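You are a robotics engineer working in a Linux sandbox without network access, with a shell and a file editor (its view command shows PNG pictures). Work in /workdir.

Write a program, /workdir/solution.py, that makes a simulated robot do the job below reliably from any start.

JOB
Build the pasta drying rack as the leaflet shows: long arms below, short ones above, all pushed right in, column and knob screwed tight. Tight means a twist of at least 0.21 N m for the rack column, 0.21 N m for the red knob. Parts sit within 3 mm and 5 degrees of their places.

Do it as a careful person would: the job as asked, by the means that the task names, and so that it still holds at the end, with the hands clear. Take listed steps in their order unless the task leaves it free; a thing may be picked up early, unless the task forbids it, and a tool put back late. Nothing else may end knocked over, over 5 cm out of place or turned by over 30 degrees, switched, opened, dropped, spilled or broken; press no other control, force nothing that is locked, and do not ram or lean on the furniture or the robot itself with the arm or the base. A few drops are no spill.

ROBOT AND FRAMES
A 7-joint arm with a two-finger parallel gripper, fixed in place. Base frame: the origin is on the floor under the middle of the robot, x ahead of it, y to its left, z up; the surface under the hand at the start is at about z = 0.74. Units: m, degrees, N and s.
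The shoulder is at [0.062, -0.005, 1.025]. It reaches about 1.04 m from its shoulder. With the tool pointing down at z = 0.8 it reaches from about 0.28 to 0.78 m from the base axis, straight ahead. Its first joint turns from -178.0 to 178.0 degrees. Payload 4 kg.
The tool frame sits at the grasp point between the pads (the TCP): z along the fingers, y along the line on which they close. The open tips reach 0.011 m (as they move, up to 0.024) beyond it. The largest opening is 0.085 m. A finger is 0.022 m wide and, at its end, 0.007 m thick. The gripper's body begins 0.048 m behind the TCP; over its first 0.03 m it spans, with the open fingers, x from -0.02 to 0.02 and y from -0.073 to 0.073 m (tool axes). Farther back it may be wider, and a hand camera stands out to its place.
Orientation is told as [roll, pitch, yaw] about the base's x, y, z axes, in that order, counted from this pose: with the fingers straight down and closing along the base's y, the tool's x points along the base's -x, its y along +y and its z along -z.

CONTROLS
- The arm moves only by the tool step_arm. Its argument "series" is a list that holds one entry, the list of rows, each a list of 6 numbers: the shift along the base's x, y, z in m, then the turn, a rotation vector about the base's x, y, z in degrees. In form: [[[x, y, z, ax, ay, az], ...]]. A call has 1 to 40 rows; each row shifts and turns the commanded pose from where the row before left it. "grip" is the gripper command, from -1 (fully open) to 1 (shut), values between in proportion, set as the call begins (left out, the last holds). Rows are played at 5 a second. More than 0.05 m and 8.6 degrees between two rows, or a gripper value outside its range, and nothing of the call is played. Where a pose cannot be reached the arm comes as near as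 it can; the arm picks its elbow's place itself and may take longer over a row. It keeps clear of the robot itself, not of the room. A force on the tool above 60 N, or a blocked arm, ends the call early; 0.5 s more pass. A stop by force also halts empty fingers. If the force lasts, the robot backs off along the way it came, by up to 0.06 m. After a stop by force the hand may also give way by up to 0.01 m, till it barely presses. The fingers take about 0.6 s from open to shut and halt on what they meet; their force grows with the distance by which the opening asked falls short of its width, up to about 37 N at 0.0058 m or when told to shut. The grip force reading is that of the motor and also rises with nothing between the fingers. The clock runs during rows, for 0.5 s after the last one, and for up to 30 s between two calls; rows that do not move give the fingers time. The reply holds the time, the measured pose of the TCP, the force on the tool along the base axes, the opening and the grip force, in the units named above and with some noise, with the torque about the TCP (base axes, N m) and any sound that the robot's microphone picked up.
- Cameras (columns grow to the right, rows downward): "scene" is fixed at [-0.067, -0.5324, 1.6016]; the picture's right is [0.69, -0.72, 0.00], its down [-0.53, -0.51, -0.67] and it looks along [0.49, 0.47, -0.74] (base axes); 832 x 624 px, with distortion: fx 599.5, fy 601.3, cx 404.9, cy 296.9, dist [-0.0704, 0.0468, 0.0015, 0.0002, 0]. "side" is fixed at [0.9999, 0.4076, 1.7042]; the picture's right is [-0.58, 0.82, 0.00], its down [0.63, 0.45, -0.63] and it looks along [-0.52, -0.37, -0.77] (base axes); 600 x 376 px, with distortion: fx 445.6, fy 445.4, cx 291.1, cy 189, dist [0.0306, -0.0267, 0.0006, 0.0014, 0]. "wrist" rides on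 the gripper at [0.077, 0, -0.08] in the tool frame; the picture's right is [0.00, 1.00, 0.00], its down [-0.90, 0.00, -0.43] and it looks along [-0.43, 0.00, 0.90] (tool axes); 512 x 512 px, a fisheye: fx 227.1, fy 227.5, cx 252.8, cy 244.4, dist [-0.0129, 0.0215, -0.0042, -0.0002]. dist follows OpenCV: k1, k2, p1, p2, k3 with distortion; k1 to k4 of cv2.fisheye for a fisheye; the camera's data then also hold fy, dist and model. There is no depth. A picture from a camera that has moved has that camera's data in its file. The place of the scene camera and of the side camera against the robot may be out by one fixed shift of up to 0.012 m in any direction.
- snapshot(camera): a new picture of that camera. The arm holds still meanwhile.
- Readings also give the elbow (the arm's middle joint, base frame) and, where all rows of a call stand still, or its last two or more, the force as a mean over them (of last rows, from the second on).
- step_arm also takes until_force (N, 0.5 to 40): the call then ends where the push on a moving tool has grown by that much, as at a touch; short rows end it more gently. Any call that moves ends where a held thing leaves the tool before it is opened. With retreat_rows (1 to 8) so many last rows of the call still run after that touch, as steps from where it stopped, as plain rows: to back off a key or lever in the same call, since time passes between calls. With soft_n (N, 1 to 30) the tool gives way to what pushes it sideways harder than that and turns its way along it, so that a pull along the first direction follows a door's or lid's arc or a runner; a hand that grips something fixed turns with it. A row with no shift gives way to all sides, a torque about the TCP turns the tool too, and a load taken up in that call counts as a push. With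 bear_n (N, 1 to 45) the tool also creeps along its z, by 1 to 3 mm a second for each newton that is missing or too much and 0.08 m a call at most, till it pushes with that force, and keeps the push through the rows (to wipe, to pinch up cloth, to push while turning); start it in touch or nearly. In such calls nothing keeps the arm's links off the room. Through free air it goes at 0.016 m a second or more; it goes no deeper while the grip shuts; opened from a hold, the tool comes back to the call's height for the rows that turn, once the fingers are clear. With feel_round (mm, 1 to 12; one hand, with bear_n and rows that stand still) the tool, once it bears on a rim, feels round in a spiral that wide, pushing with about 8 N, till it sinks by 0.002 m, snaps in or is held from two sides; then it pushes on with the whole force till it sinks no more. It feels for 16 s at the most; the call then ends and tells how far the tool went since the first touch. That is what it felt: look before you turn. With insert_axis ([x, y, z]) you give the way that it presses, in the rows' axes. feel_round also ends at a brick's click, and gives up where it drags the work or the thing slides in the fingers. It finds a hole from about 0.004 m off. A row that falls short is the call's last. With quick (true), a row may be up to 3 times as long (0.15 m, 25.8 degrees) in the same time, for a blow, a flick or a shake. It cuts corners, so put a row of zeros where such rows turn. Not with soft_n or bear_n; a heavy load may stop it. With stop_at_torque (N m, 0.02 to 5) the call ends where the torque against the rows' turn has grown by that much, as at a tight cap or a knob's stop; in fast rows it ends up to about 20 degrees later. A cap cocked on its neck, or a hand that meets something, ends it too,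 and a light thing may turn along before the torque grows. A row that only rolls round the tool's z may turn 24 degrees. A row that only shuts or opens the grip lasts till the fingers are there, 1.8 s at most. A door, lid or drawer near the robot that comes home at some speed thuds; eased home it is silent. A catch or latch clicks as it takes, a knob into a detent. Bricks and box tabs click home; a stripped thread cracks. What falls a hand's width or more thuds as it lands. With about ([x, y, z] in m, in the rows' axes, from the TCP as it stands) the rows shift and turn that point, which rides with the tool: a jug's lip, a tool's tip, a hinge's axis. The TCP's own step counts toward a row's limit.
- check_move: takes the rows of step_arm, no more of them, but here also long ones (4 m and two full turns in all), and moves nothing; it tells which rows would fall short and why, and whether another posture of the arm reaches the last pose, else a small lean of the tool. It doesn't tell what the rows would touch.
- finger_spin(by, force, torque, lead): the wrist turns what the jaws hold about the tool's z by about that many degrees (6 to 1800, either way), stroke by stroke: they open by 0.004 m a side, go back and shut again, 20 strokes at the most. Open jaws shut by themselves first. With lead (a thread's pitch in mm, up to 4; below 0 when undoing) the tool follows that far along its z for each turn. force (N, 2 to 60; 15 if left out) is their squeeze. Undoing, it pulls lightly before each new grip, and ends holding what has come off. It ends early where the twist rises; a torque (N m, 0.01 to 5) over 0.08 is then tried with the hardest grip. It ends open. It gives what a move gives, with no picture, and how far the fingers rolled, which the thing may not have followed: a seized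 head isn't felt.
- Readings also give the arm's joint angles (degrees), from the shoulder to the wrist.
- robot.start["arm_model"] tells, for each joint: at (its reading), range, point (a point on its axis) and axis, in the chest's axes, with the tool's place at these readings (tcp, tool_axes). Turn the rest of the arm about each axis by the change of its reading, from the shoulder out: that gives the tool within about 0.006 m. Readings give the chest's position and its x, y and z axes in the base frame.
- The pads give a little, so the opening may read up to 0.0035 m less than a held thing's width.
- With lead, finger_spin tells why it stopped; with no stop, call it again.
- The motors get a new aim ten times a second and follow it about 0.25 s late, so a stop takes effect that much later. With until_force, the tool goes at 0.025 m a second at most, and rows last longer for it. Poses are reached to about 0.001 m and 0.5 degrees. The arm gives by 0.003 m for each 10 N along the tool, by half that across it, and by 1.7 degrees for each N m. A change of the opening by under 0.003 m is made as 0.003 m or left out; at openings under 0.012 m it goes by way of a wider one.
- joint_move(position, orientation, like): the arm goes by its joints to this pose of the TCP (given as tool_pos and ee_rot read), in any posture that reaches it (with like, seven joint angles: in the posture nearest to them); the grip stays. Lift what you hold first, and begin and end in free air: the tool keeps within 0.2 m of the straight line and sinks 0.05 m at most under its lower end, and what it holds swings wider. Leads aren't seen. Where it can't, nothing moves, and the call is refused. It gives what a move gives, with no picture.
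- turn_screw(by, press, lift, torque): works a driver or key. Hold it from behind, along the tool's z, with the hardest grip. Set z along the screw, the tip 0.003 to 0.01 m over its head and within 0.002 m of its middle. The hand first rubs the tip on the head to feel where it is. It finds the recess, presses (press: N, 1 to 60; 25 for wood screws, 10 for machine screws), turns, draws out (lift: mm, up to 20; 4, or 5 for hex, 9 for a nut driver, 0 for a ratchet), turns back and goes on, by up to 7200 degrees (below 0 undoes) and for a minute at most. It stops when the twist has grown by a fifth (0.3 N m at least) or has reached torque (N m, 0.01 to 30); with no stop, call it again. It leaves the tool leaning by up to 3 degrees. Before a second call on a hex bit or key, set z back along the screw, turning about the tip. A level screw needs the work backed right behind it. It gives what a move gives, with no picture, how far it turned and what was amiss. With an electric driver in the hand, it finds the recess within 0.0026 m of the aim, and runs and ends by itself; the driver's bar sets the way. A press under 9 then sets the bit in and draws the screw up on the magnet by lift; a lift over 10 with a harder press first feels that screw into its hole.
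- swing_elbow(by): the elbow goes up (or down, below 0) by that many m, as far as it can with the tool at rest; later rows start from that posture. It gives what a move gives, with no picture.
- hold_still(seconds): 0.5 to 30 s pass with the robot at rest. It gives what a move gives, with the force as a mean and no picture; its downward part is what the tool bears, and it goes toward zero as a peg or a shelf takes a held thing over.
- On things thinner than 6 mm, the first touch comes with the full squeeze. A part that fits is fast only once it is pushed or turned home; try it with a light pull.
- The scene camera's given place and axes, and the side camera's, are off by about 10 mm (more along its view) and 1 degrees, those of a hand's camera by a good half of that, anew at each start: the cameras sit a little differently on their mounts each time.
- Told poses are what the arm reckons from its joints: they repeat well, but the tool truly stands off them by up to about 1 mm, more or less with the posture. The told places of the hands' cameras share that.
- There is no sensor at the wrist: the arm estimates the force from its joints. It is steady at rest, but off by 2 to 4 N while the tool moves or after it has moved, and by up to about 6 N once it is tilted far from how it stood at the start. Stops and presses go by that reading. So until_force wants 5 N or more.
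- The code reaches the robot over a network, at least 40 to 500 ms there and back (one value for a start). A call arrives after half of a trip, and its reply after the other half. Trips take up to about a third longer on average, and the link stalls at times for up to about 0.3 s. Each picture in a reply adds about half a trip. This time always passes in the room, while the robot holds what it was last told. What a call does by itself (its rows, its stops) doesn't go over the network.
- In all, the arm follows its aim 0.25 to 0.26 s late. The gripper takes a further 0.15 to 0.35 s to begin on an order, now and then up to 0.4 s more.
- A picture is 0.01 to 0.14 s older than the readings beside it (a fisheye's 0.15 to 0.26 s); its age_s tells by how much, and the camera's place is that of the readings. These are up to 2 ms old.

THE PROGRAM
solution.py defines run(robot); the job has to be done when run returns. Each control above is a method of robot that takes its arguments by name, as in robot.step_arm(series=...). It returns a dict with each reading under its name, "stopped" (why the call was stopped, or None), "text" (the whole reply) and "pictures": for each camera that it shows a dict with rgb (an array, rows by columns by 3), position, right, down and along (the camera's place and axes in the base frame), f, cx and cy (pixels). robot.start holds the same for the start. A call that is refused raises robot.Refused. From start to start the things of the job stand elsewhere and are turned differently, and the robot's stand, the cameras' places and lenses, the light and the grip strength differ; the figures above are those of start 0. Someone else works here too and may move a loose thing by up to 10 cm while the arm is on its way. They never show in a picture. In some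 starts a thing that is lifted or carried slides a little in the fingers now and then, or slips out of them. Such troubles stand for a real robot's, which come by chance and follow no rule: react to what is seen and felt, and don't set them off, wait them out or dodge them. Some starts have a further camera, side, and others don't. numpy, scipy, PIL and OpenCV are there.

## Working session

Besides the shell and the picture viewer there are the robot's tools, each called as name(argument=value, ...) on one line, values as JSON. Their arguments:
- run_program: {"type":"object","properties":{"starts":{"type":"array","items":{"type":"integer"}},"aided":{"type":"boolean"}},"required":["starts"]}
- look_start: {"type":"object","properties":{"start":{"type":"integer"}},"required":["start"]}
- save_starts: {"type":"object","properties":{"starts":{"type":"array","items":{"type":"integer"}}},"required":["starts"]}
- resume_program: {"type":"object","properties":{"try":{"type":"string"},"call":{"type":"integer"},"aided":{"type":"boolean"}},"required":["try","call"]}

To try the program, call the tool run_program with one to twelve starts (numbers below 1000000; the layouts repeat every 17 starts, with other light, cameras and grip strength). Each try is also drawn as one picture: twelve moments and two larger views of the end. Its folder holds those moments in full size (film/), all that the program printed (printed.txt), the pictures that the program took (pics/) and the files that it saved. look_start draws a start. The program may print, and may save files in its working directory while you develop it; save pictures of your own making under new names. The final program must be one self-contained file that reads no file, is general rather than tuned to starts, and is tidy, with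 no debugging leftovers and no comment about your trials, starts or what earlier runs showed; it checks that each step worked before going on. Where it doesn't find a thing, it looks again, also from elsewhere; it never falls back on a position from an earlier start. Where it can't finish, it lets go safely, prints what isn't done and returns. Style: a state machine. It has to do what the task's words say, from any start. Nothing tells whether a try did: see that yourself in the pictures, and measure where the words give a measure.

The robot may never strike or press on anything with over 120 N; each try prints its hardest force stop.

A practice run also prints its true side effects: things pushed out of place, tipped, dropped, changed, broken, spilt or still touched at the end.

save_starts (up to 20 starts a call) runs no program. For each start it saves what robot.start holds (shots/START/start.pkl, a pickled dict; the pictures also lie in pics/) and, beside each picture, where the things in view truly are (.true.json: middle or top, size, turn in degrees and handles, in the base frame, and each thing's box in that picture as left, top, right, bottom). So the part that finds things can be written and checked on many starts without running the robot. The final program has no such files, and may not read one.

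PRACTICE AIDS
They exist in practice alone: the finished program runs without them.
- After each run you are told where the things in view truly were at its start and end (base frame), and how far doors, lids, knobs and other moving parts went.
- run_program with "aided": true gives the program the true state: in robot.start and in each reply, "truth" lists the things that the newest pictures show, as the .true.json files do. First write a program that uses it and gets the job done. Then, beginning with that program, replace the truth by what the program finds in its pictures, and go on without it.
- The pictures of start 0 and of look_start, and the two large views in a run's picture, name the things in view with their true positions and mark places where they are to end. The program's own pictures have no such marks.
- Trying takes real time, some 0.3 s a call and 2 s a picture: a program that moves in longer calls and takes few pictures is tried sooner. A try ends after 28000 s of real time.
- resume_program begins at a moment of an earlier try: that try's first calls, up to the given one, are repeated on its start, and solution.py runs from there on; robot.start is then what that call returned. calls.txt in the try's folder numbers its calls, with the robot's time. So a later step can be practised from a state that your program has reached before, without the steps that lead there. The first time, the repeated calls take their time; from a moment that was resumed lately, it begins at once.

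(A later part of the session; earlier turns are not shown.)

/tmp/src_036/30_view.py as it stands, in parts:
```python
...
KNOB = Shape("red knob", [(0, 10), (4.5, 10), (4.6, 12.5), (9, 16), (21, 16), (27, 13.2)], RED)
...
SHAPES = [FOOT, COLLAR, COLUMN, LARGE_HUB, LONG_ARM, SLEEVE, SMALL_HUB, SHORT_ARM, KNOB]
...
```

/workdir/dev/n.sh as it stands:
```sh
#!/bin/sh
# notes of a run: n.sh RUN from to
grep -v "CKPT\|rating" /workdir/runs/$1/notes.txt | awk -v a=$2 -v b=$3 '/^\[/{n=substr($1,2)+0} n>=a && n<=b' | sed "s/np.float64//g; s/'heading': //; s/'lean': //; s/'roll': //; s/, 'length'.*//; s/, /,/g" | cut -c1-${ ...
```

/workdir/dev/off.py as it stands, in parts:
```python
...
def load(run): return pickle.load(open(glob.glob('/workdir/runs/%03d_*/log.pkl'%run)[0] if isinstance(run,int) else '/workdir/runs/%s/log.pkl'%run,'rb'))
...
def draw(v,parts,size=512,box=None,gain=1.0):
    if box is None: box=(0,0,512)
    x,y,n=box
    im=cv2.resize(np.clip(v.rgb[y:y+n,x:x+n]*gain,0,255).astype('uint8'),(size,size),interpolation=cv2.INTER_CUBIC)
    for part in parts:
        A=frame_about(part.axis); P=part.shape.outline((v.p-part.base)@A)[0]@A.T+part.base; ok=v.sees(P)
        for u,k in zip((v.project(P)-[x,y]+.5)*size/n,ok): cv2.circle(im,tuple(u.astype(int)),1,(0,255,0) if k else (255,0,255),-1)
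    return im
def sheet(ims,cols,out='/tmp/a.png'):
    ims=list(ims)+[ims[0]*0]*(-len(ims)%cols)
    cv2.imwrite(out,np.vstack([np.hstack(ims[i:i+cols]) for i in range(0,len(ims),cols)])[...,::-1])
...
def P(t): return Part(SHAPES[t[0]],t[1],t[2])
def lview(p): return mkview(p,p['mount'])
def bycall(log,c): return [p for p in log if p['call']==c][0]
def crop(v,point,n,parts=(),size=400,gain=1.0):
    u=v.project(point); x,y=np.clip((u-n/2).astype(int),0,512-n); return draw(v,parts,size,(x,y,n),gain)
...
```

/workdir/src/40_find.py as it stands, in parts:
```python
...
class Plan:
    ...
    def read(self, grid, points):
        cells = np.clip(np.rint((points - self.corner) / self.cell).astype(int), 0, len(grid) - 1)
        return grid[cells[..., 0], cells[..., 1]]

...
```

View /tmp/a.png

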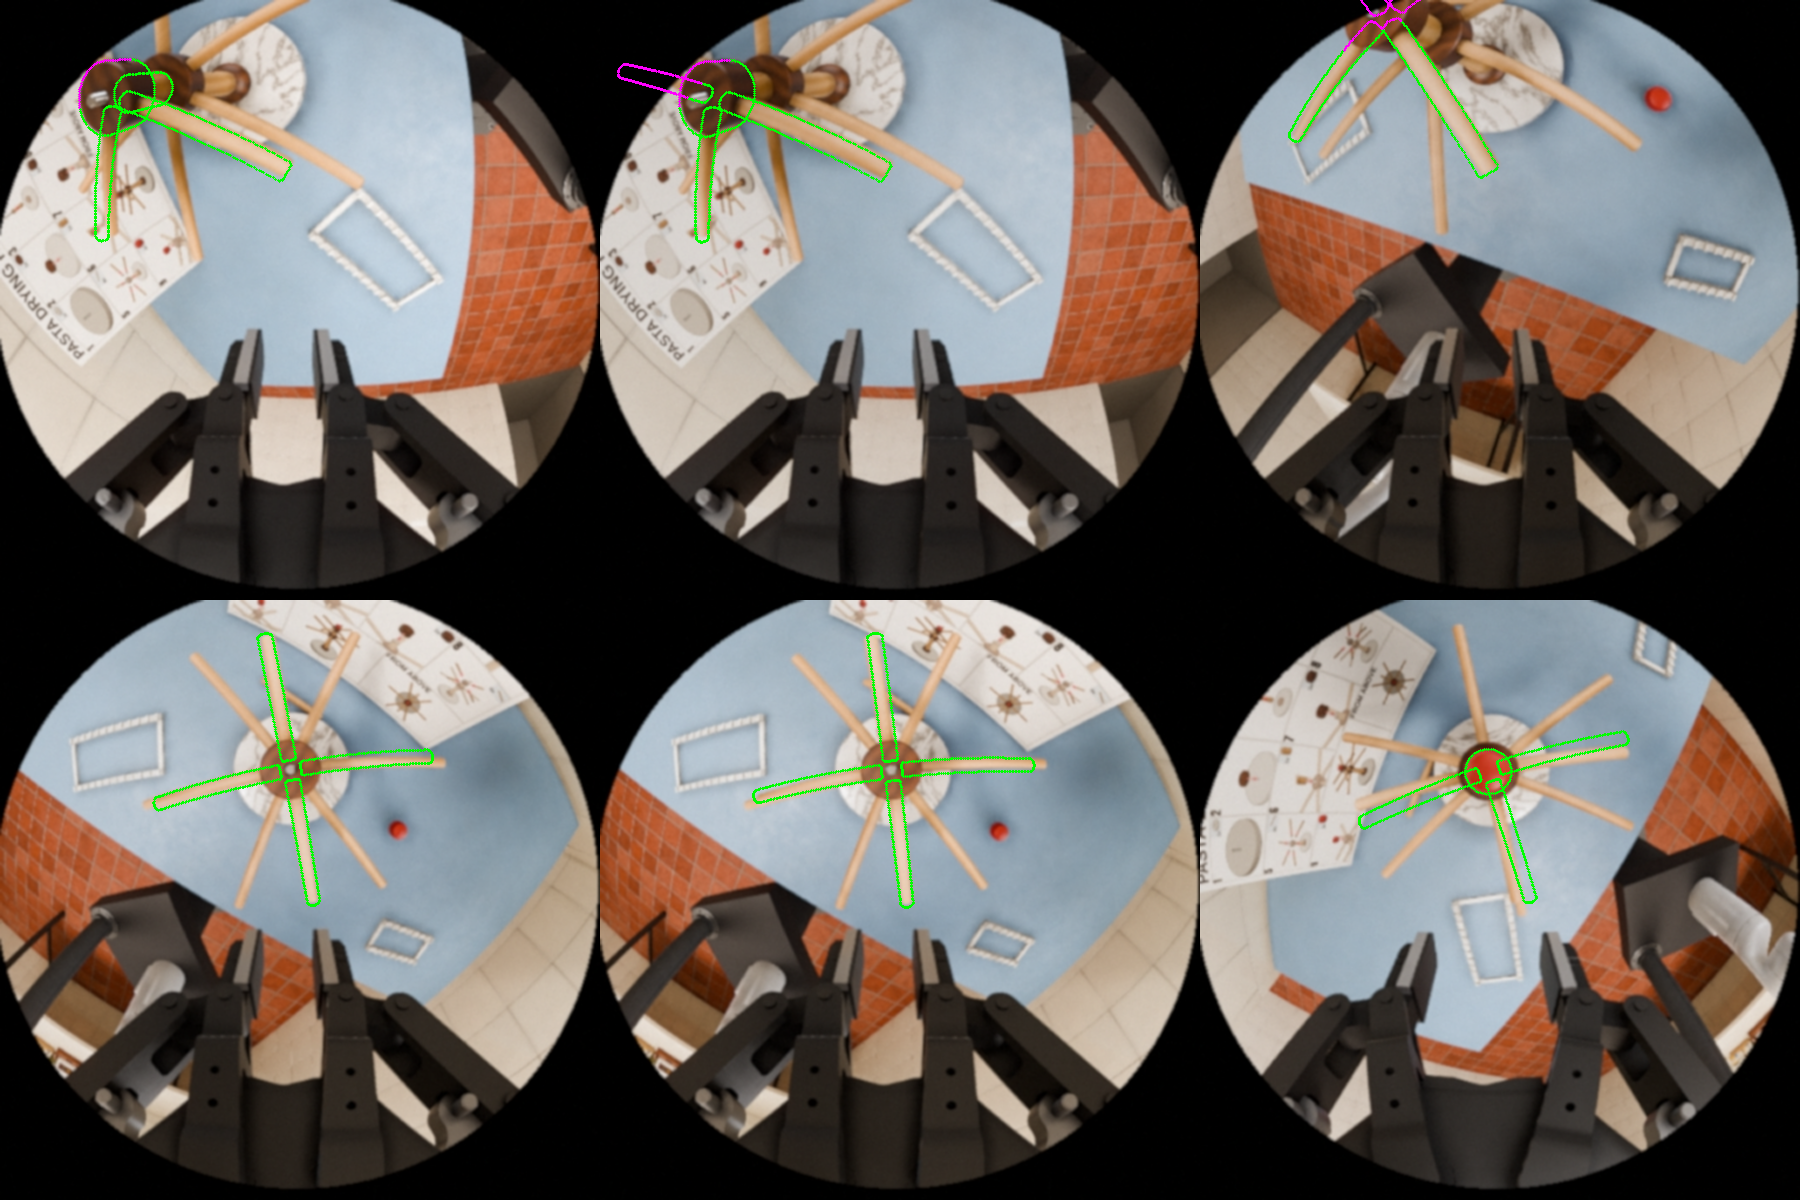

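```bash
cd /workdir; for r in 81 70 72; do echo == $r; n=$(grep -n "take red knob" runs/038_start$r/notes.txt | head -1 | sed 's/.*:\[\([0-9]*\)\].*/\1/'); sh dev/n.sh 038_start$r $n 2000 200 | head -50; done
```

```text
== 81
[617]  arms turned 1.5 true -0.6
[617]  arms turned 2.0 true -0.1
[617] take red knob [585.9,-30.7,753.8] {60,30,0.0
[620]  seen [-0.6,0.0,-0.0] 0.91 1.65
[623]  gripped 0.0319 [0.1,-0.5,0.2] [-1.19  1.28 -0.32]
[625] INJECT drop of red knob at [0.5777,0.0072,0.8717] [0.8,31.8,-112.5]
[627] TROUBLE the red knob slipped out of the fingers
[634]  study red knob [621.6,-29.6,753.0] [-0.02  -0.04   0.999] 0.76 0.88 err None
[634] take red knob [621.6,-29.6,753.0] {30,30,0.0
[637]  seen [0.3,0.4,-0.0] 0.9 0.29
[640]  gripped 0.0316 [0.0,-0.0,0.3] [-0.29  0.83  1.06]
[644]  foot [-1.0,0.3,-0.0] 0.9
[644]  in hand [-5.9,0.3,-0.4] [-5.1,0.3,0.1] 2.0 0.04 0.78 err None None
[647]  lowered [-0.2,0.2,241.2] [-0.58 -0.57  4.31]
[650]  seated [0.7,1.9,2.8] [ 0. -0.  1.] 0.86 err None
[653]  seated [-0.1,0.4,0.7] [-0.001  0.     1.   ] 0.68 err None
[658]  spin {'mean force': [1.07,-0.2,1.38],'heard': 'thud','fingers rolled': 200.0,'strokes': 2} the grip shut on nothing ' thud\nfingers rolled: 200.0\nstrokes: 2\nstopped: the grip shut on nothing'
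[662]  seated [-0.1,0.2,3.1] [-0.  0.  1.] 0.0 err None
[664]  seated [0.2,0.2,-6.6] [0. 0. 1.] 0.0 err None
[666]  seated [-0.1,-0.0,-0.3] [-0. -0.  1.] 0.0 err None
[666] TROUBLE the red knob is not in sight on the rod
[672]  spin {'mean force': [-0.56,1.76,0.43],'fingers rolled': 0.0,'strokes': 0} the jaws are shut,and hold nothing 's rolled: 0.0\nstrokes: 0\nstopped: the jaws are shut,and hold nothing'
[676]  seated [-0.0,0.1,1.9] [0. 0. 1.] 0.0 err None
[678]  seated [0.2,0.2,-4.3] [0. 0. 1.] 0.0 err None
[680]  seated [-0.0,-0.0,-0.3] [-0. -0.  1.] 0.0 err None
[680] TROUBLE the red knob is not in sight on the rod
[684]  spin {'mean force': [-0.41,0.82,0.01],'fingers rolled': 0.0,'strokes': 0} the jaws are shut,and hold nothing 's rolled: 0.0\nstrokes: 0\nstopped: the jaws are shut,and hold nothing'
[688]  seated [-0.1,0.2,3.1] [-0.  0.  1.] 0.0 err None
[690]  seated [0.1,0.1,-0.8] [0. 0. 1.] 0.0 err None
[692]  seated [-0.1,-0.1,-0.0] [-0. -0.  1.] 0.0 err None
[692] TROUBLE the red knob is not in sight on the rod
[699]  spin {'mean force': [1.23,0.32,-0.41],'fingers rolled': 0.0,'strokes': 0} the jaws are shut,and hold nothing 's rolled: 0.0\nstrokes: 0\nstopped: the jaws are shut,and hold nothing'
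[703]  seated [-0.1,0.2,3.3] [-0.  0.  1.] 0.0 err None
[705]  seated [0.0,0.0,-0.5] [0. 0. 1.] 0.0 err None
[707]  seated [-0.0,-0.0,-0.3] [-0.  0.  1.] 0.0 err None
[707] TROUBLE the red knob is not in sight on the rod
[713]  spin {'mean force': [-0.38,0.55,-2.49],'fingers rolled': 0.0,'strokes': 0} the jaws are shut,and hold nothing 's rolled: 0.0\nstrokes: 0\nstopped: the jaws are shut,and hold nothing'
[717]  seated [-0.1,0.2,3.1] [-0.  0.  1.] 0.0 err None
[719]  seated [0.1,0.0,-0.2] [0. 0. 1.] 0.0 err None
[721]  seated [-0.1,-0.0,-0.3] [-0. -0.  1.] 0.0 err None
[721] TROUBLE the red knob is not in sight on the rod
[726]  spin {'mean force': [-0.4,0.64,-1.17],'fingers rolled': 0.0,'strokes': 0} the jaws are shut,and hold nothing 's rolled: 0.0\nstrokes: 0\nstopped: the jaws are shut,and hold nothing'
[730]  seated [-0.1,0.3,3.3] [-0.  0.  1.] 0.0 err None
[732]  seated [0.0,0.0,-0.7] [-0. -0.  1.] 0.0 err None
[734]  seated [-0.0,-0.0,-0.3] [-0. -0.  1.] 0.0 err None
[734] TROUBLE the red knob is not in sight on the rod
[741]  spin {'mean force': [0.1,0.54,-0.8],'fingers rolled': 0.0,'strokes': 0} the jaws are shut,and hold nothing 's rolled: 0.0\nstrokes: 0\nstopped: the jaws are shut,and hold nothing'
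[745]  seated [-0.1,0.3,3.1] [-0.  0.  1.] 0.0 err None
[747]  seated [0.0,0.0,-0.9] [-0.  0.  1.] 0.0 err None
[749]  seated [-0.0,-0.0,-0.2] [-0. -0.  1.] 0.0 err None
== 70
[469]  arms turned -1.5 true 0.8
[469]  arms turned 1.0 true -1.0
[469] take red knob [697.3,278.1,755.7] {60,30,0.0
[472]  seen [-0.1,-0.4,-0.0] 0.92 1.84
[475]  gripped 0.0316 [0.1,-0.2,0.4] [-0.07 -1.09  3.51]
[478] INJECT drop of red knob at [0.5539,0.1847,0.9663] [0.3,28.9,-94.6]
[480] TROUBLE the red knob slipped out of the fingers
[487]  study red knob [340.2,125.3,758.7] [-0.038 -0.003  0.999] 0.58 1.71 err None
[487] take red knob [340.2,125.3,758.7] {110,30,0.0
[490]  seen [-0.5,-0.1,0.0] 0.5 1.88
[494]  gripped 0.0319 [-0.0,0.3,0.1] [-1.29 -2.56  1.76]
[495]    route 278 2.1
[497]  foot [-2.0,0.7,-0.0] 0.89
[497]  in hand [0.2,0.1,0.2] [0.2,0.1,0.2] 0.0 0.49 0.48 err None None
[501]  lowered [0.6,0.0,247.1] [-1.2 -1.4  1.4]
[502]  felt [-7.4,5.4,245.8] [-0.6  -2.04  8.97]
[503]  lowered [-8.1,7.2,243.8] [-0.6 -2.5 -0.2]
[504]  felt [-16.9,12.7,234.1] [-3.08  0.    8.53]
[507]  seated [-0.2,-0.5,-7.4] [-0. -0.  1.] 0.13 err None
[510]  seated [0.2,-0.1,1.2] [-0. -0.  1.] 0.12 err None
[512]  seated [-0.4,-0.3,-7.1] [-0. -0.  1.] 0.19 err None
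[515]  seated [-1.0,-0.9,7.6] [-0.001 -0.001  1.   ] 0.34 err None
[524]  study red knob [627.7,257.7,758.2] [ 1.    -0.003  0.   ] 0.0 0.02 err None
[540]  study red knob [240.1,510.9,750.4] [-0.759  0.647 -0.069] 0.34 0.08 err None
[544]  study red knob [631.8,71.2,748.0] [ 0.832 -0.553  0.032] 0.38 0.41 err None
[549]  study red knob [468.0,356.6,758.3] [0.51 0.86 0.  ] 0.0 0.07 err None
[567]  study red knob [504.0,92.5,746.4] [-0.832  0.555  0.003] 0.28 0.17 err None
[571]  study red knob [566.3,295.8,758.2] [1. 0. 0.] 0.0 0.04 err None
[575]  study red knob [599.9,91.3,755.8] [-0.885  0.462  0.05 ] 0.19 0.62 err None
[593]  study red knob [406.9,327.8,770.5] [-0.999  0.036 -0.007] 0.17 0.5 err None
[598]  study red knob [531.1,134.3,752.2] [-0.843  0.534  0.066] 0.36 0.31 err None
[603]  study red knob [600.1,27.5,746.2] [-0.465 -0.884  0.033] 0.25 0.03 err None
[603] TROUBLE the red knob is nowhere to be seen
== 72
[509]  arms turned 1.0 true -1.0
[509]  arms turned 1.5 true 0.5
[509] take red knob [691.2,247.8,752.5] {90,30,0.0
[512]  seen [-0.1,-0.3,-0.0] 0.97 2.42
[515]  gripped 0.0316 [0.5,0.5,-0.0] [-0.05 -2.31  2.73]
[517] INJECT drop of red knob at [0.6486,0.2566,0.8706] [-0.1,30.2,-87.5]
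[519] TROUBLE the red knob slipped out of the fingers
[526]  study red knob [589.3,429.2,751.0] [0.008 0.015 1.   ] 0.74 1.21 err None
[526] take red knob [589.3,429.2,751.0] {100,30,0.0
[529]  seen [-0.7,0.6,0.0] 0.99 0.41
[532]  gripped 0.0316 [-0.6,-0.6,0.4] [ 0.29 -3.04  1.54]
[535]  foot [-0.8,-0.4,-0.0] 0.86
[535]  in hand [0.1,0.9,0.2] [0.1,0.9,0.3] 0.2 0.94 0.97 err None None
[541]  lowered [0.7,-1.0,243.5] [-0.3 -3.5  0.4]
[542]  felt [-1.9,-2.9,243.3] [-0.29 -3.13  7.71]
[543]  lowered [-2.3,-2.6,243.4] [ 2.43 -6.02 15.6 ]
[544]  felt [-3.6,-5.4,243.4] [-0.66 -2.87  7.13]
[545]  lowered [-3.5,-5.4,243.4] [ 1.67 -5.68 18.17]
[546]  felt [-5.2,-7.6,243.1] [-0.24 -2.64  7.7 ]
[547]  lowered [-5.1,-6.8,243.3] [ 3.18 -6.99 15.48]
[548]  felt [-5.0,-10.5,243.0] [-0.29 -3.1   7.62]
[549] TROUBLE the red knob does not go down
[553]  foot [-1.1,-0.7,-0.0] 0.86
[553]  in hand [-0.0,0.7,-0.0] [0.1,0.7,0.0] 0.3 0.96 0.98 err None None
[560]  lowered [-0.1,-0.5,243.3] [-0.9 -3.1  0.8]
[561]  felt [0.5,-3.5,243.4] [-0.64 -2.55  7.64]
[562]  lowered [0.2,-3.2,243.4] [ 1.37 -5.53 18.03]
[563]  felt [-0.5,-6.7,243.1] [ 0.03 -3.    7.54]
[564]  lowered [-0.4,-6.4,243.2] [ 4.65 -6.35 17.28]
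[565]  felt [0.3,-10.4,243.2] [-0.61 -2.65  7.33]
[566]  lowered [-0.2,-10.5,243.2] [ 1.83 -2.42 14.77]
[567]  felt [0.7,-13.9,243.0] [-0.92 -2.77  6.95]
[568] TROUBLE the red knob does not go down
[575] take red knob [587.8,429.6,751.0] {100,30,0.0
[580]  seen [-0.0,0.0,0.0] 0.99 0.36
[585]  gripped 0.0312 [-0.0,-0.1,-0.5] [-0.72 -1.79  0.86]
[591]  foot [-1.4,-0.4,-0.0] 0.83
[591]  in hand [-0.9,0.7,0.3] [-0.0,0.7,0.8] 2.1 0.9 0.95 err None None
[597]  lowered [0.4,-0.3,242.9] [-1.56 -4.39 10.53]
[598]  felt [-1.0,-3.0,242.9] [-0.29 -3.04  7.45]
[601]  seated [0.1,-0.5,-9.8] [ 0. -0.  1.] 0.25 err None
[605]  seated [-0.1,0.1,-0.2] [ 0. -0.  1.] 0.0 err None
[607]  seated [0.0,0.0,0.0] [0. 0. 1.] 0.0 err None
[610]  seated [0.0,0.0,-0.1] [-0. -0.  1.] 0.0 err None
[630]  study red knob [844.8,-233.6,754.0] [1.    0.015 0.007] 0.13 1.07 err None
[635]  study red knob [805.0,-271.6,753.3] [ 0.003 -1.    -0.003] 0.14 1.05 err None
[666]  study red knob [512.0,477.2,754.8] [-0.001  1.     0.   ] 0.0 -0.01 err None
[666] TROUBLE the red knob is nowhere to be seen
```

```bash
cd /workdir; cat > /tmp/e.py <<'E'
exec(open('/workdir/dev/off.py').read())
ims=[]
for r,cs,c0 in ((81,(620,632,634,637,644),[621.6,-29.6,753.0]),(70,(472,485,487,490,497),[340.2,125.3,758.7]),(72,(512,524,526,529,535),[589.3,429.2,751.0])):
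    log=load('038_start%d'%r)
    calls=[p['call'] for p in log]
    for k,c in enumerate(cs):
        c=min(calls,key=lambda x:abs(x-c)); p=bycall(log,c); v=lview(p)
        if p['load']: pt=P(p['load']).centre
        elif k==0: pt=[P(t) for t in p['loose'] if SHAPES[t[0]] is KNOB][0].centre
        else: pt=np.array(c0)/1000
        ims.append(crop(v,pt,110,[],330))
sheet(ims,5)
E
python3 /tmp/e.py
```

```text
(no output)
```

View /tmp/a.png

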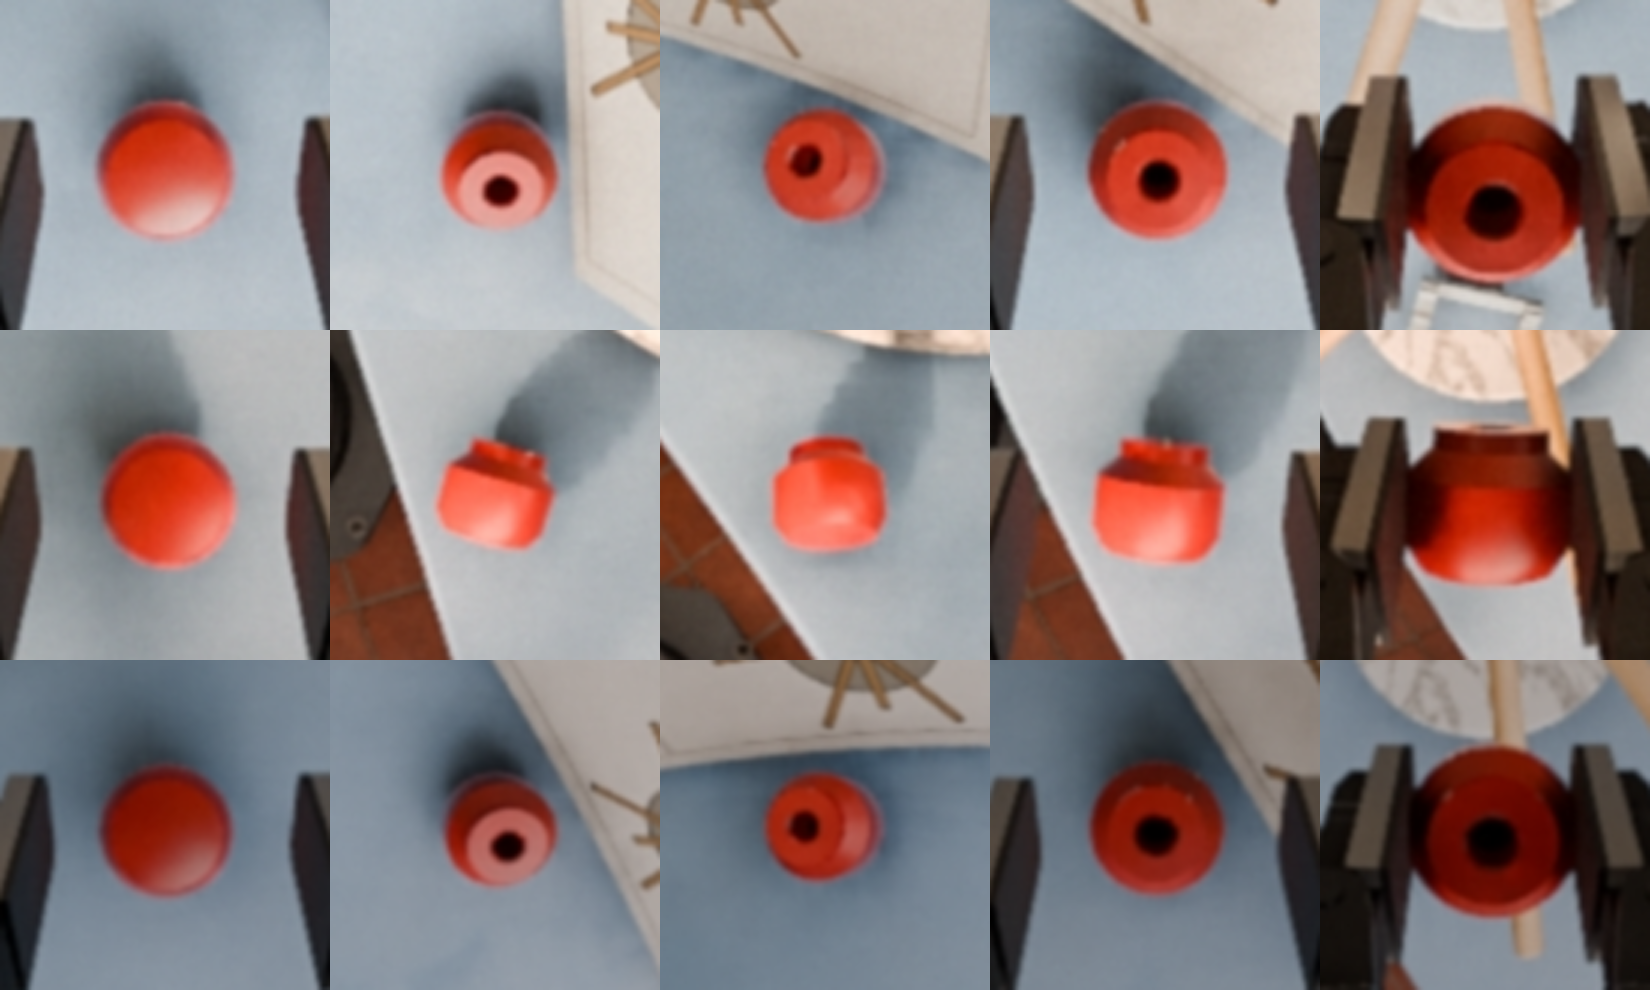

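```bash
cd /workdir; ls runs/038_start70 | grep -v ckpt; ls runs/038_start70/film; cat > /tmp/e.py <<'E'
exec(open('/workdir/dev/off.py').read())
log=load('038_start70')
ps=[p for p in log if p['call']>515]
print([(p['call'],p['where'][-2]) for p in ps])
sheet([draw(lview(p),[],440) for p in ps[:12]],4)
E
python3 /tmp/e.py
```

```text
calls.txt
film
film.png
log.pkl
notes.txt
pics
printed.txt
solution.py
trace.txt
00_0s.png
01_50s.png
02_117s.png
03_150s.png
04_193s.png
05_365s.png
06_503s.png
07_625s.png
08_776s.png
09_964s.png
10_1318s.png
11_1481s.png
[(519, 'search'), (521, 'study'), (524, 'study'), (528, 'search'), (530, 'search'), (532, 'search'), (534, 'search'), (536, 'search'), (538, 'study'), (540, 'study'), (542, 'study'), (544, 'study'), (547, 'study'), (549, 'study'), (553, 'search'), (555, 'search'), (557, 'search'), (559, 'search'), (562, 'search'), (564, 'study'), (567, 'study'), (569, 'study'), (571, 'study'), (573, 'study'), (575, 'study'), (579, 'search'), (581, 'search'), (583, 'search'), (585, 'search'), (588, 'search'), (591, 'study'), (593, 'study'), (595, 'study'), (598, 'study'), (601, 'study'), (603, 'study')]
```

View /tmp/a.png

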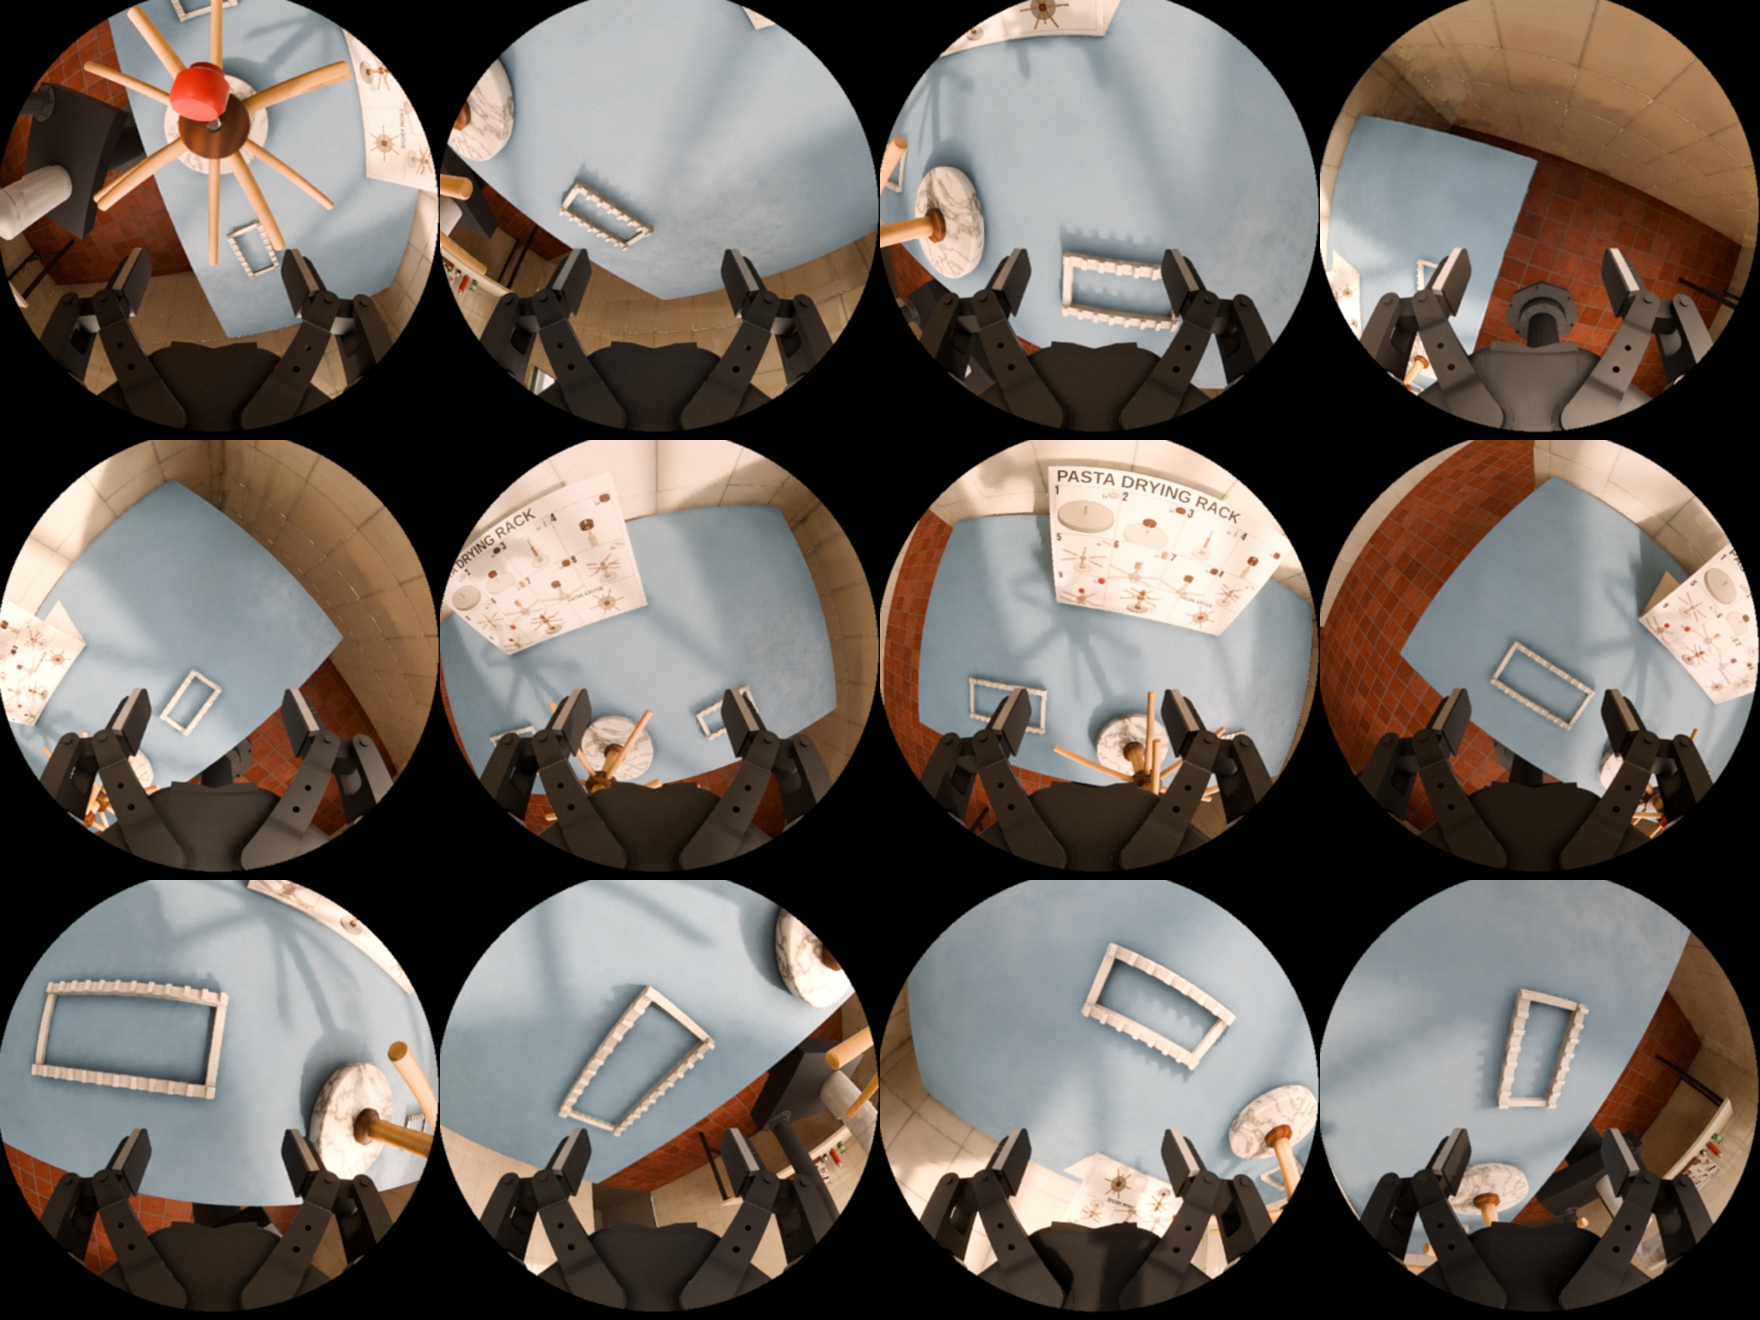

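```bash
cd /workdir; grep -n "INJECT\|TROUBLE" runs/038_start80/notes.txt | cut -c1-150; sh dev/n.sh 038_start80 290 420 200 | tail -40; echo; grep -n "INJECT\|TROUBLE" runs/038_start82/notes.txt | cut -c1-150;  sh dev/n.sh 038_start82 100 420 200 | tail -30
```

```text
96:[183] INJECT drop of long arm at [0.4118, 0.3593, 0.8159] [12.9, 20.6, -169.7]
97:[185] TROUBLE the long arm slipped out of the fingers
122:[222] INJECT drop of long arm at [0.4375, 0.3664, 0.833] [11.7, 30.5, 139.7]
123:[224] TROUBLE the long arm slipped out of the fingers
131:[239] TROUBLE the fingers did not close on the long arm
154:[270] INJECT drop of long arm at [0.4355, 0.4696, 0.8263] [1.3, 22.0, 162.2]
155:[272] TROUBLE the long arm slipped out of the fingers
181:[362] TROUBLE the long arm is nowhere to be seen
[291]  foot [-0.0,-0.6,-0.0] 0.48
[291]  far 0.8 0.94 -0.2
[293]  in hand [0.2,-0.1,-1.1] [0.2,0.2,0.3] 0.5 0.87 0.88 err ([-0.8,0.2,-0.6],-1,-0.6) ([-1.0,0.3,-1.0],-1,-0.2)
[293]  hub [0.1,-0.4,0.1] [ 0. -1.] 0.47 az err 0.3 err ([0.7,1.1,-0.9],1)
[297]  in 16.4 -0.8 True
[298]  swung 58.5 None
[299]  in 17.5 -0.4 True
[303]  arm out by 0.5 droop -0.5 turn 0.6 0.81 err ([0.8,-0.3,-2.8],-2,-5.8)
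[325]  study long arm [487.1,170.1,800.3] [0.802 0.563 0.201] 0.05 -0.03 err ([49.1,5.9,99.7],-2,78.1)
[329]  study long arm [690.9,353.6,760.9] [ 0.85  -0.39   0.354] 0.25 0.46 err ([-43.4,-223.1,139.1],-2,104.9)
[343]    route 278 3.8
[346]    route 278 7.3
[348]  study long arm [335.0,140.6,774.5] [-0.861  0.499 -0.1  ] 0.37 -0.01 err ([-41.6,32.4,125.5],-2,130.7)
[362] TROUBLE the long arm is nowhere to be seen

51:[121] INJECT drop of large hub at [0.5908, 0.1592, 0.9001] [-0.2, 40.1, -91.3]
52:[123] TROUBLE the large hub slipped out of the fingers
63:[167] TROUBLE the arm finds no way to the pose
77:[262] TROUBLE the large hub is nowhere to be seen
[111]  twist [0.46,0.37,0.4,0.34,0.14,0.14,0.16,0.27] -0.12 0.36
[112] take large hub [626.0,45.7,752.5] {80,40,0.0
[116]  seen [0.6,-1.2,0.0] 0.92 0.24
[119]  gripped 0.0577 [0.4,-0.1,-0.1] [-1.55 -1.74  3.63]
[121] INJECT drop of large hub at [0.5908,0.1592,0.9001] [-0.2,40.1,-91.3]
[123] TROUBLE the large hub slipped out of the fingers
[130]  study large hub [444.1,349.4,797.9] [-0.754  0.646  0.121] 0.16 0.04 err ([103.9,-163.4,-21.9],0)
[134]  study large hub [687.2,273.4,758.5] [0.567 0.818 0.095] 0.26 0.56 err ([-139.2,-87.4,17.5],0)
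[138]  study large hub [446.1,374.8,787.0] [ 0.038  0.994 -0.102] 0.17 0.51 err ([101.9,-188.8,-11.0],0)
[151]  gone short arm [546.1,205.5,758.5] [0.38]
[155]  study large hub [572.3,643.6,771.2] [-0.971  0.237 -0.034] 0.25 0.63 err ([-24.3,-457.6,4.8],0)
[160]  study large hub [358.4,493.5,790.2] [ 0.991  0.073 -0.108] 0.17 0.56 err ([189.6,-307.5,-14.2],0)
[162]    fell short 0 [ 55.2  80.5  15.6   2.5   2.9 102.8 -57.7]
[164]    fell short 1 [ 55.1  80.9  15.6   1.6   2.9 103.2 -57.6]
[167]    fell short 3 [ 53.8  82.   16.7   1.4   4.2 104.2 -49.5]
[167] TROUBLE the arm finds no way to the pose
[174]  study large hub [661.9,530.0,777.7] [0.167 0.967 0.193] 0.26 0.68 err ([-113.9,-344.0,-1.7],0)
[179]  study large hub [418.3,398.1,798.0] [-0.689  0.723 -0.057] 0.13 0.62 err ([129.7,-212.1,-22.0],0)
[183]  study large hub [575.2,249.6,758.5] [ 0.491  0.87  -0.037] 0.29 0.06 err ([-27.2,-63.6,17.5],0)
[201]  study large hub [372.3,411.0,808.8] [0.249 0.965 0.082] 0.25 1.16 err ([175.7,-225.0,-32.8],0)
[205]  study large hub [564.3,242.4,770.5] [ 0.494  0.869 -0.019] 0.3 1.16 err ([-16.3,-56.4,5.5],0)
[209]  study large hub [314.0,451.1,781.8] [-0.989  0.129  0.072] 0.24 0.13 err ([234.0,-265.1,-5.8],0)
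[228]  study large hub [307.3,463.7,797.6] [-0.965  0.248 -0.09 ] 0.2 0.3 err ([240.7,-277.7,-21.6],0)
[232]  study large hub [209.6,690.4,737.9] [ 0.064 -0.052  0.997] 0.23 0.21 err ([338.4,-504.4,38.1],0)
[236]  study large hub [536.5,238.7,740.3] [-0.043 -0.032  0.999] 0.21 0.29 err ([11.5,-52.7,35.7],0)
[254]  study large hub [676.3,530.6,757.5] [0.982 0.162 0.096] 0.25 0.64 err ([-128.3,-344.6,18.5],0)
[258]  study large hub [570.4,629.2,764.4] [0.335 0.941 0.048] 0.29 0.59 err ([-22.4,-443.2,11.6],0)
[262]  study large hub [270.1,545.2,741.7] [ 0.1   -0.008  0.995] 0.22 0.05 err ([277.9,-359.2,34.3],0)
[262] TROUBLE the large hub is nowhere to be seen
```

```bash
cd /workdir; grep -h "mount\|found" runs/03[4-8]_*/notes.txt | cut -c1-170; for r in 66 81 79; do sh dev/n.sh 038_start$r 0 70 200 | head -6; done
```

```text
[26] mount [-1.0, 0.5, -3.9] [ 0.11  0.86 -0.29] table [644.3, 41.1, 740.5] [0.96, 0.89, 0.94, 0.95, 0.94]
[26] found 17 wood 1.2338565346598624
[25] mount [-0.3, -4.2, 0.0] [ 0.05  0.42 -0.35] table [606.9, -61.6, 739.1] [0.98, 0.93, 0.93, 0.96, 0.95]
[25] found 17 wood 1.8871138200163842
[27] mount [5.3, 5.7, 7.3] [ 0.3  -0.11 -0.12] table [522.5, 302.0, 741.7] [0.95, 0.87, 0.95, 0.96, 0.98]
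[27] found 17 wood 1.6742833530902863
[27] mount [-3.7, -3.7, -1.5] [-0.46  0.35  0.28] table [426.6, -306.9, 739.6] [0.94, 0.94, 0.93, 0.96, 0.95]
[27] found 17 wood 2.033920152559876
[25] mount [4.5, 1.4, -10.8] [ 0.53 -0.34  0.5 ] table [548.0, -42.2, 740.3] [0.98, 0.95, 0.96, 0.96, 0.97]
[25] found 17 wood 1.6478653725981711
Refused: it found no way there; nothing moved
Refused: it found no way there; nothing moved
Refused: it found no way there; nothing moved
Refused: it found no way there; nothing moved
Refused: it found no way there; nothing moved
Refused: it found no way there; nothing moved
Refused: it found no way there; nothing moved
Refused: it found no way there; nothing moved
[24] mount [-1.3, -2.8, -6.8] [0.14 0.02 0.11] table [483.0, -160.4, 741.5] [0.98, 0.98, 0.99, 0.96, 0.97]
[24] found 16 wood 0.942719346806407
[25] mount [-4.1, 2.3, -7.8] [-0.4  -0.04 -0.01] table [549.3, -342.1, 740.5] [0.98, 0.96, 0.97, 0.96, 0.98]
[25] found 17 wood 2.0192849504947663
[25] mount [1.3, 1.4, -9.8] [ 0.31 -0.55 -0.15] table [360.5, -434.9, 740.0] [0.98, 0.99, 0.99, 0.97, 0.98]
[25] found 17 wood 2.1312187960743905
[27] mount [-1.7, -8.4, 2.5] [-0.4   0.39 -0.08] table [655.8, 123.5, 740.5] [0.97, 0.95, 0.96, 0.96, 0.96]
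[27] found 17 wood 1.3189174979552627
[24] mount [1.9, -0.9, -8.6] [-0.12  0.   -0.19] table [334.0, -344.9, 739.9] [0.95, 0.89, 0.9, 0.95, 0.92]
[24] found 16 wood 1.9437681747972966
[26] mount [-0.4, -2.0, -11.9] [-0.7   0.35  0.21] table [628.0, 44.6, 740.1] [0.89, 0.93, 0.96, 0.94, 0.94]
[26] found 17 wood 1.5787663692235947
[24] mount [-0.5, 0.2, 2.7] [-0.26  0.32 -0.2 ] table [543.3, 126.9, 741.0] [0.87, 0.88, 0.91, 0.86, 0.94]
[24] found 17 wood 0.8870315751805902
[27] mount [0.3, 3.5, -2.0] [-0.26 -0.06  0.26] table [589.6, 18.7, 740.9] [0.98, 0.96, 0.93, 0.97, 0.97]
[27] found 17 wood 1.6654542833566666
[24] mount [-1.3, -1.6, -4.5] [0.6  0.09 0.23] table [549.5, -41.7, 739.8] [0.96, 0.93, 0.93, 0.96, 0.95]
[24] found 17 wood 1.4021594041585923
[24] mount [-0.6, 1.2, -1.0] [-0.02 -0.13 -0.61] table [482.7, -161.6, 740.1] [0.98, 0.98, 0.99, 0.96, 0.98]
[24] found 16 wood 1.4595511373877526
[24] mount [3.4, -1.4, -6.5] [-0.12 -0.23  0.51] table [314.2, -299.1, 740.0] [0.85, 0.87, 0.92, 0.93, 0.98]
[24] found 17 wood 1.560670576095581
[27] mount [-1.0, 4.9, 6.4] [ 0.16 -0.28  0.11] table [645.6, 41.4, 741.3] [0.96, 0.9, 0.94, 0.97, 0.92]
[27] found 17 wood 1.3657920442800968
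[28] mount [-1.6, 0.8, 7.7] [ 0.18 -0.2  -0.09] table [607.6, -61.2, 739.6] [0.88, 0.89, 0.94, 0.94, 0.95]
[28] found 17 wood 1.0112113334238528
Refused: it found no way there; nothing moved
Refused: it found no way there; nothing moved
Refused: it found no way there; nothing moved
Refused: it found no way there; nothing moved
Refused: it found no way there; nothing moved
Refused: it found no way there; nothing moved
[26] mount [-5.8, -1.4, -9.8] [-0.68  0.58 -0.59] table [296.9, -433.1, 739.5] [0.96, 0.95, 0.93, 0.96, 0.96]
[26] found 17 wood 1.314802550841123
[25] mount [-0.0, -1.1, -5.8] [-0.59 -0.23  0.02] table [524.2, 303.2, 740.4] [0.98, 0.97, 0.98, 0.97, 0.98]
[25] found 17 wood 1.95406811311841
[28] mount [6.8, 0.6, -4.9] [0.02 0.52 0.04] table [425.6, -305.6, 739.6] [0.89, 0.93, 0.92, 0.93, 0.96]
[28] found 16 wood 1.161057862341404
[25] mount [-3.2, 3.6, 12.9] [ 0.09 -0.31  0.18] table [252.2, 274.3, 740.2] [0.84, 0.8, 0.93, 0.89, 0.87]
[25] found 15 wood 2.7066903924942016
[25] mount [-0.2, 1.8, 0.9] [ 0.2   0.23 -0.59] table [549.7, -339.8, 739.0] [0.98, 0.88, 0.98, 0.97, 0.98]
[25] found 17 wood 1.2926228768378496
[25] mount [2.2, -1.5, 2.3] [ 0.44 -0.31  0.42] table [426.2, 246.9, 741.6] [0.84, 0.91, 0.92, 0.87, 0.82]
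[25] found 17 wood 1.1965124860405922
[26] mount [-4.7, 0.6, -4.3] [ 0.27  0.04 -0.05] table [361.3, -434.4, 740.5] [0.97, 0.96, 0.98, 0.95, 0.97]
[26] found 17 wood 1.4150035631656648
[29] mount [0.5, -0.5, -0.9] [-0.34  0.06  0.29] table [657.1, 124.0, 739.1] [0.88, 0.0, 0.0, 0.0, 0.0]
Refused: it found no way there; nothing moved
[82] mount [-0.5, -0.4, -0.8] [-0.4   0.14  0.31] table [282.4, 245.3, 739.6] [0.98, 0.96, 0.97, 0.95, 0.97]
[82] found 17 wood 1.5570610135793688
[24] mount [-3.8, -4.8, 0.9] [-0.33 -0.09  0.31] table [627.5, 44.4, 740.0] [0.87, 0.9, 0.96, 0.93, 0.96]
[24] found 17 wood 1.6717234493792057
[24] mount [-5.0, 1.7, -4.5] [-0.45  0.36 -0.35] table [542.3, 125.9, 739.6] [0.97, 0.0, 0.0, 0.0, 0.0]
[49] mount [-4.8, 2.3, -1.7] [-0.22  0.37 -0.32] table [423.4, 155.0, 736.0] [0.42, 0.5, 0.49, 0.37, 0.43]
[74] mount [-4.8, 1.5, -3.4] [-0.42  0.37 -0.36] table [466.1, 106.9, 738.9] [0.95, 0.95, 0.92, 0.97, 0.9]
[74] found 17 wood 1.1433805132075214
[24] mount [-3.9, -1.1, 0.6] [ 0.17 -0.23  0.42] table [590.7, 18.8, 739.7] [0.97, 0.95, 0.93, 0.95, 0.96]
[24] found 17 wood 1.5100425521517171
[24] mount [-3.3, -0.7, 1.6] [-0.38 -0.36  0.56] table [314.5, -299.5, 739.3] [0.81, 0.84, 0.9, 0.89, 0.97]
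[24] found 17 wood 1.0691745607554912
[24] mount [1.2, 1.4, -4.3] [ 0.6  -0.15 -0.16] table [605.7, -61.7, 742.2] [0.93, 0.89, 0.93, 0.92, 0.93]
[24] found 17 wood 1.8718018695525824
[25] mount [-0.1, 0.9, -6.2] [-0.03  0.14  0.14] table [524.6, 301.0, 739.0] [0.98, 0.96, 0.99, 0.95, 0.98]
[25] found 17 wood 1.2023281548544764
[28] mount [-3.2, 2.0, 1.8] [-0.03  0.1   0.03] table [250.4, 273.8, 740.6] [0.97, 0.89, 0.93, 0.93, 0.95]
[28] found 16 wood 1.4154639031738043
[27] mount [-4.8, -3.0, -2.5] [-0.75  0.26 -0.29] table [425.0, 247.1, 740.3] [0.89, 0.92, 0.94, 0.95, 0.96]
[27] found 17 wood 1.2330830060411246
[26] mount [3.5, -2.2, -0.2] [0.18 0.49 0.16] table [548.1, -42.7, 740.6] [0.97, 0.91, 0.94, 0.98, 0.97]
[26] found 17 wood 1.5023447060585022
[25] mount [-0.1, -2.1, 6.0] [-0.19  0.3  -0.28] table [487.0, 167.5, 740.2] [0.19, 0.2, 0.2, 0.08, 0.23]
[48] mount [-0.1, -2.3, 5.8] [-0.25  0.31 -0.28] table [655.2, 122.8, 740.3] [0.98, 0.92, 0.95, 0.97, 0.96]
[48] found 16 wood 1.5453541082143785
[24] mount [6.0, -1.5, -1.1] [-0.02  0.08  0.49] table [481.8, -161.1, 740.8] [0.97, 0.98, 0.98, 0.93, 0.97]
[24] found 17 wood 1.0365147802978756
[27] mount [-1.0, -3.7, 1.6] [-0.    1.03  0.34] table [335.3, -344.8, 739.1] [0.91, 0.0, 0.0, 0.0, 0.0]
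[68] mount [-0.7, -3.4, 1.3] [-0.01  0.98  0.34] table [335.6, -291.1, 740.3] [0.93, 0.94, 0.93, 0.93, 0.96]
[68] found 17 wood 1.6359965571761133
[24] mount [-1.8, 0.6, 5.2] [ 0.42 -0.58  0.13] table [626.3, 45.1, 740.5] [0.82, 0.83, 0.96, 0.91, 0.95]
[24] found 17 wood 1.1514099684357644
[24] mount [-5.0,1.7,-4.5] [-0.45  0.36 -0.35] table [542.3,125.9,739.6] [0.97,0.0,0.0,0.0,0.0]
[24] TROUBLE the small hub did not stay in its place
[49] mount [-4.8,2.3,-1.7] [-0.22  0.37 -0.32] table [423.4,155.0,736.0] [0.42,0.5,0.49,0.37,0.43]
[49] TROUBLE the small hub did not stay in its place
[27] mount [-1.0,-3.7,1.6] [-0.    1.03  0.34] table [335.3,-344.8,739.1] [0.91,0.0,0.0,0.0,0.0]
[27] TROUBLE the small hub did not stay in its place
[42] TROUBLE too few of the parts are in sight
[68] mount [-0.7,-3.4,1.3] [-0.01  0.98  0.34] table [335.6,-291.1,740.3] [0.93,0.94,0.93,0.93,0.96]
[68] found 17 wood 1.6359965571761133
[68] take collar [300.6,27.0,749.3] {220,30,0.0
[25] mount [-0.1,-2.1,6.0] [-0.19  0.3  -0.28] table [487.0,167.5,740.2] [0.19,0.2,0.2,0.08,0.23]
[25] TROUBLE the small hub did not stay in its place
[48] mount [-0.1,-2.3,5.8] [-0.25  0.31 -0.28] table [655.2,122.8,740.3] [0.98,0.92,0.95,0.97,0.96]
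[48] found 16 wood 1.5453541082143785
[55]  study collar [281.5,245.0,749.8] [-0.002 -0.003  1.   ] 0.98 0.49 err ([0.5,-0.0,-0.8],0)
[55] take collar [281.5,245.0,749.8] {300,30,0.0
```

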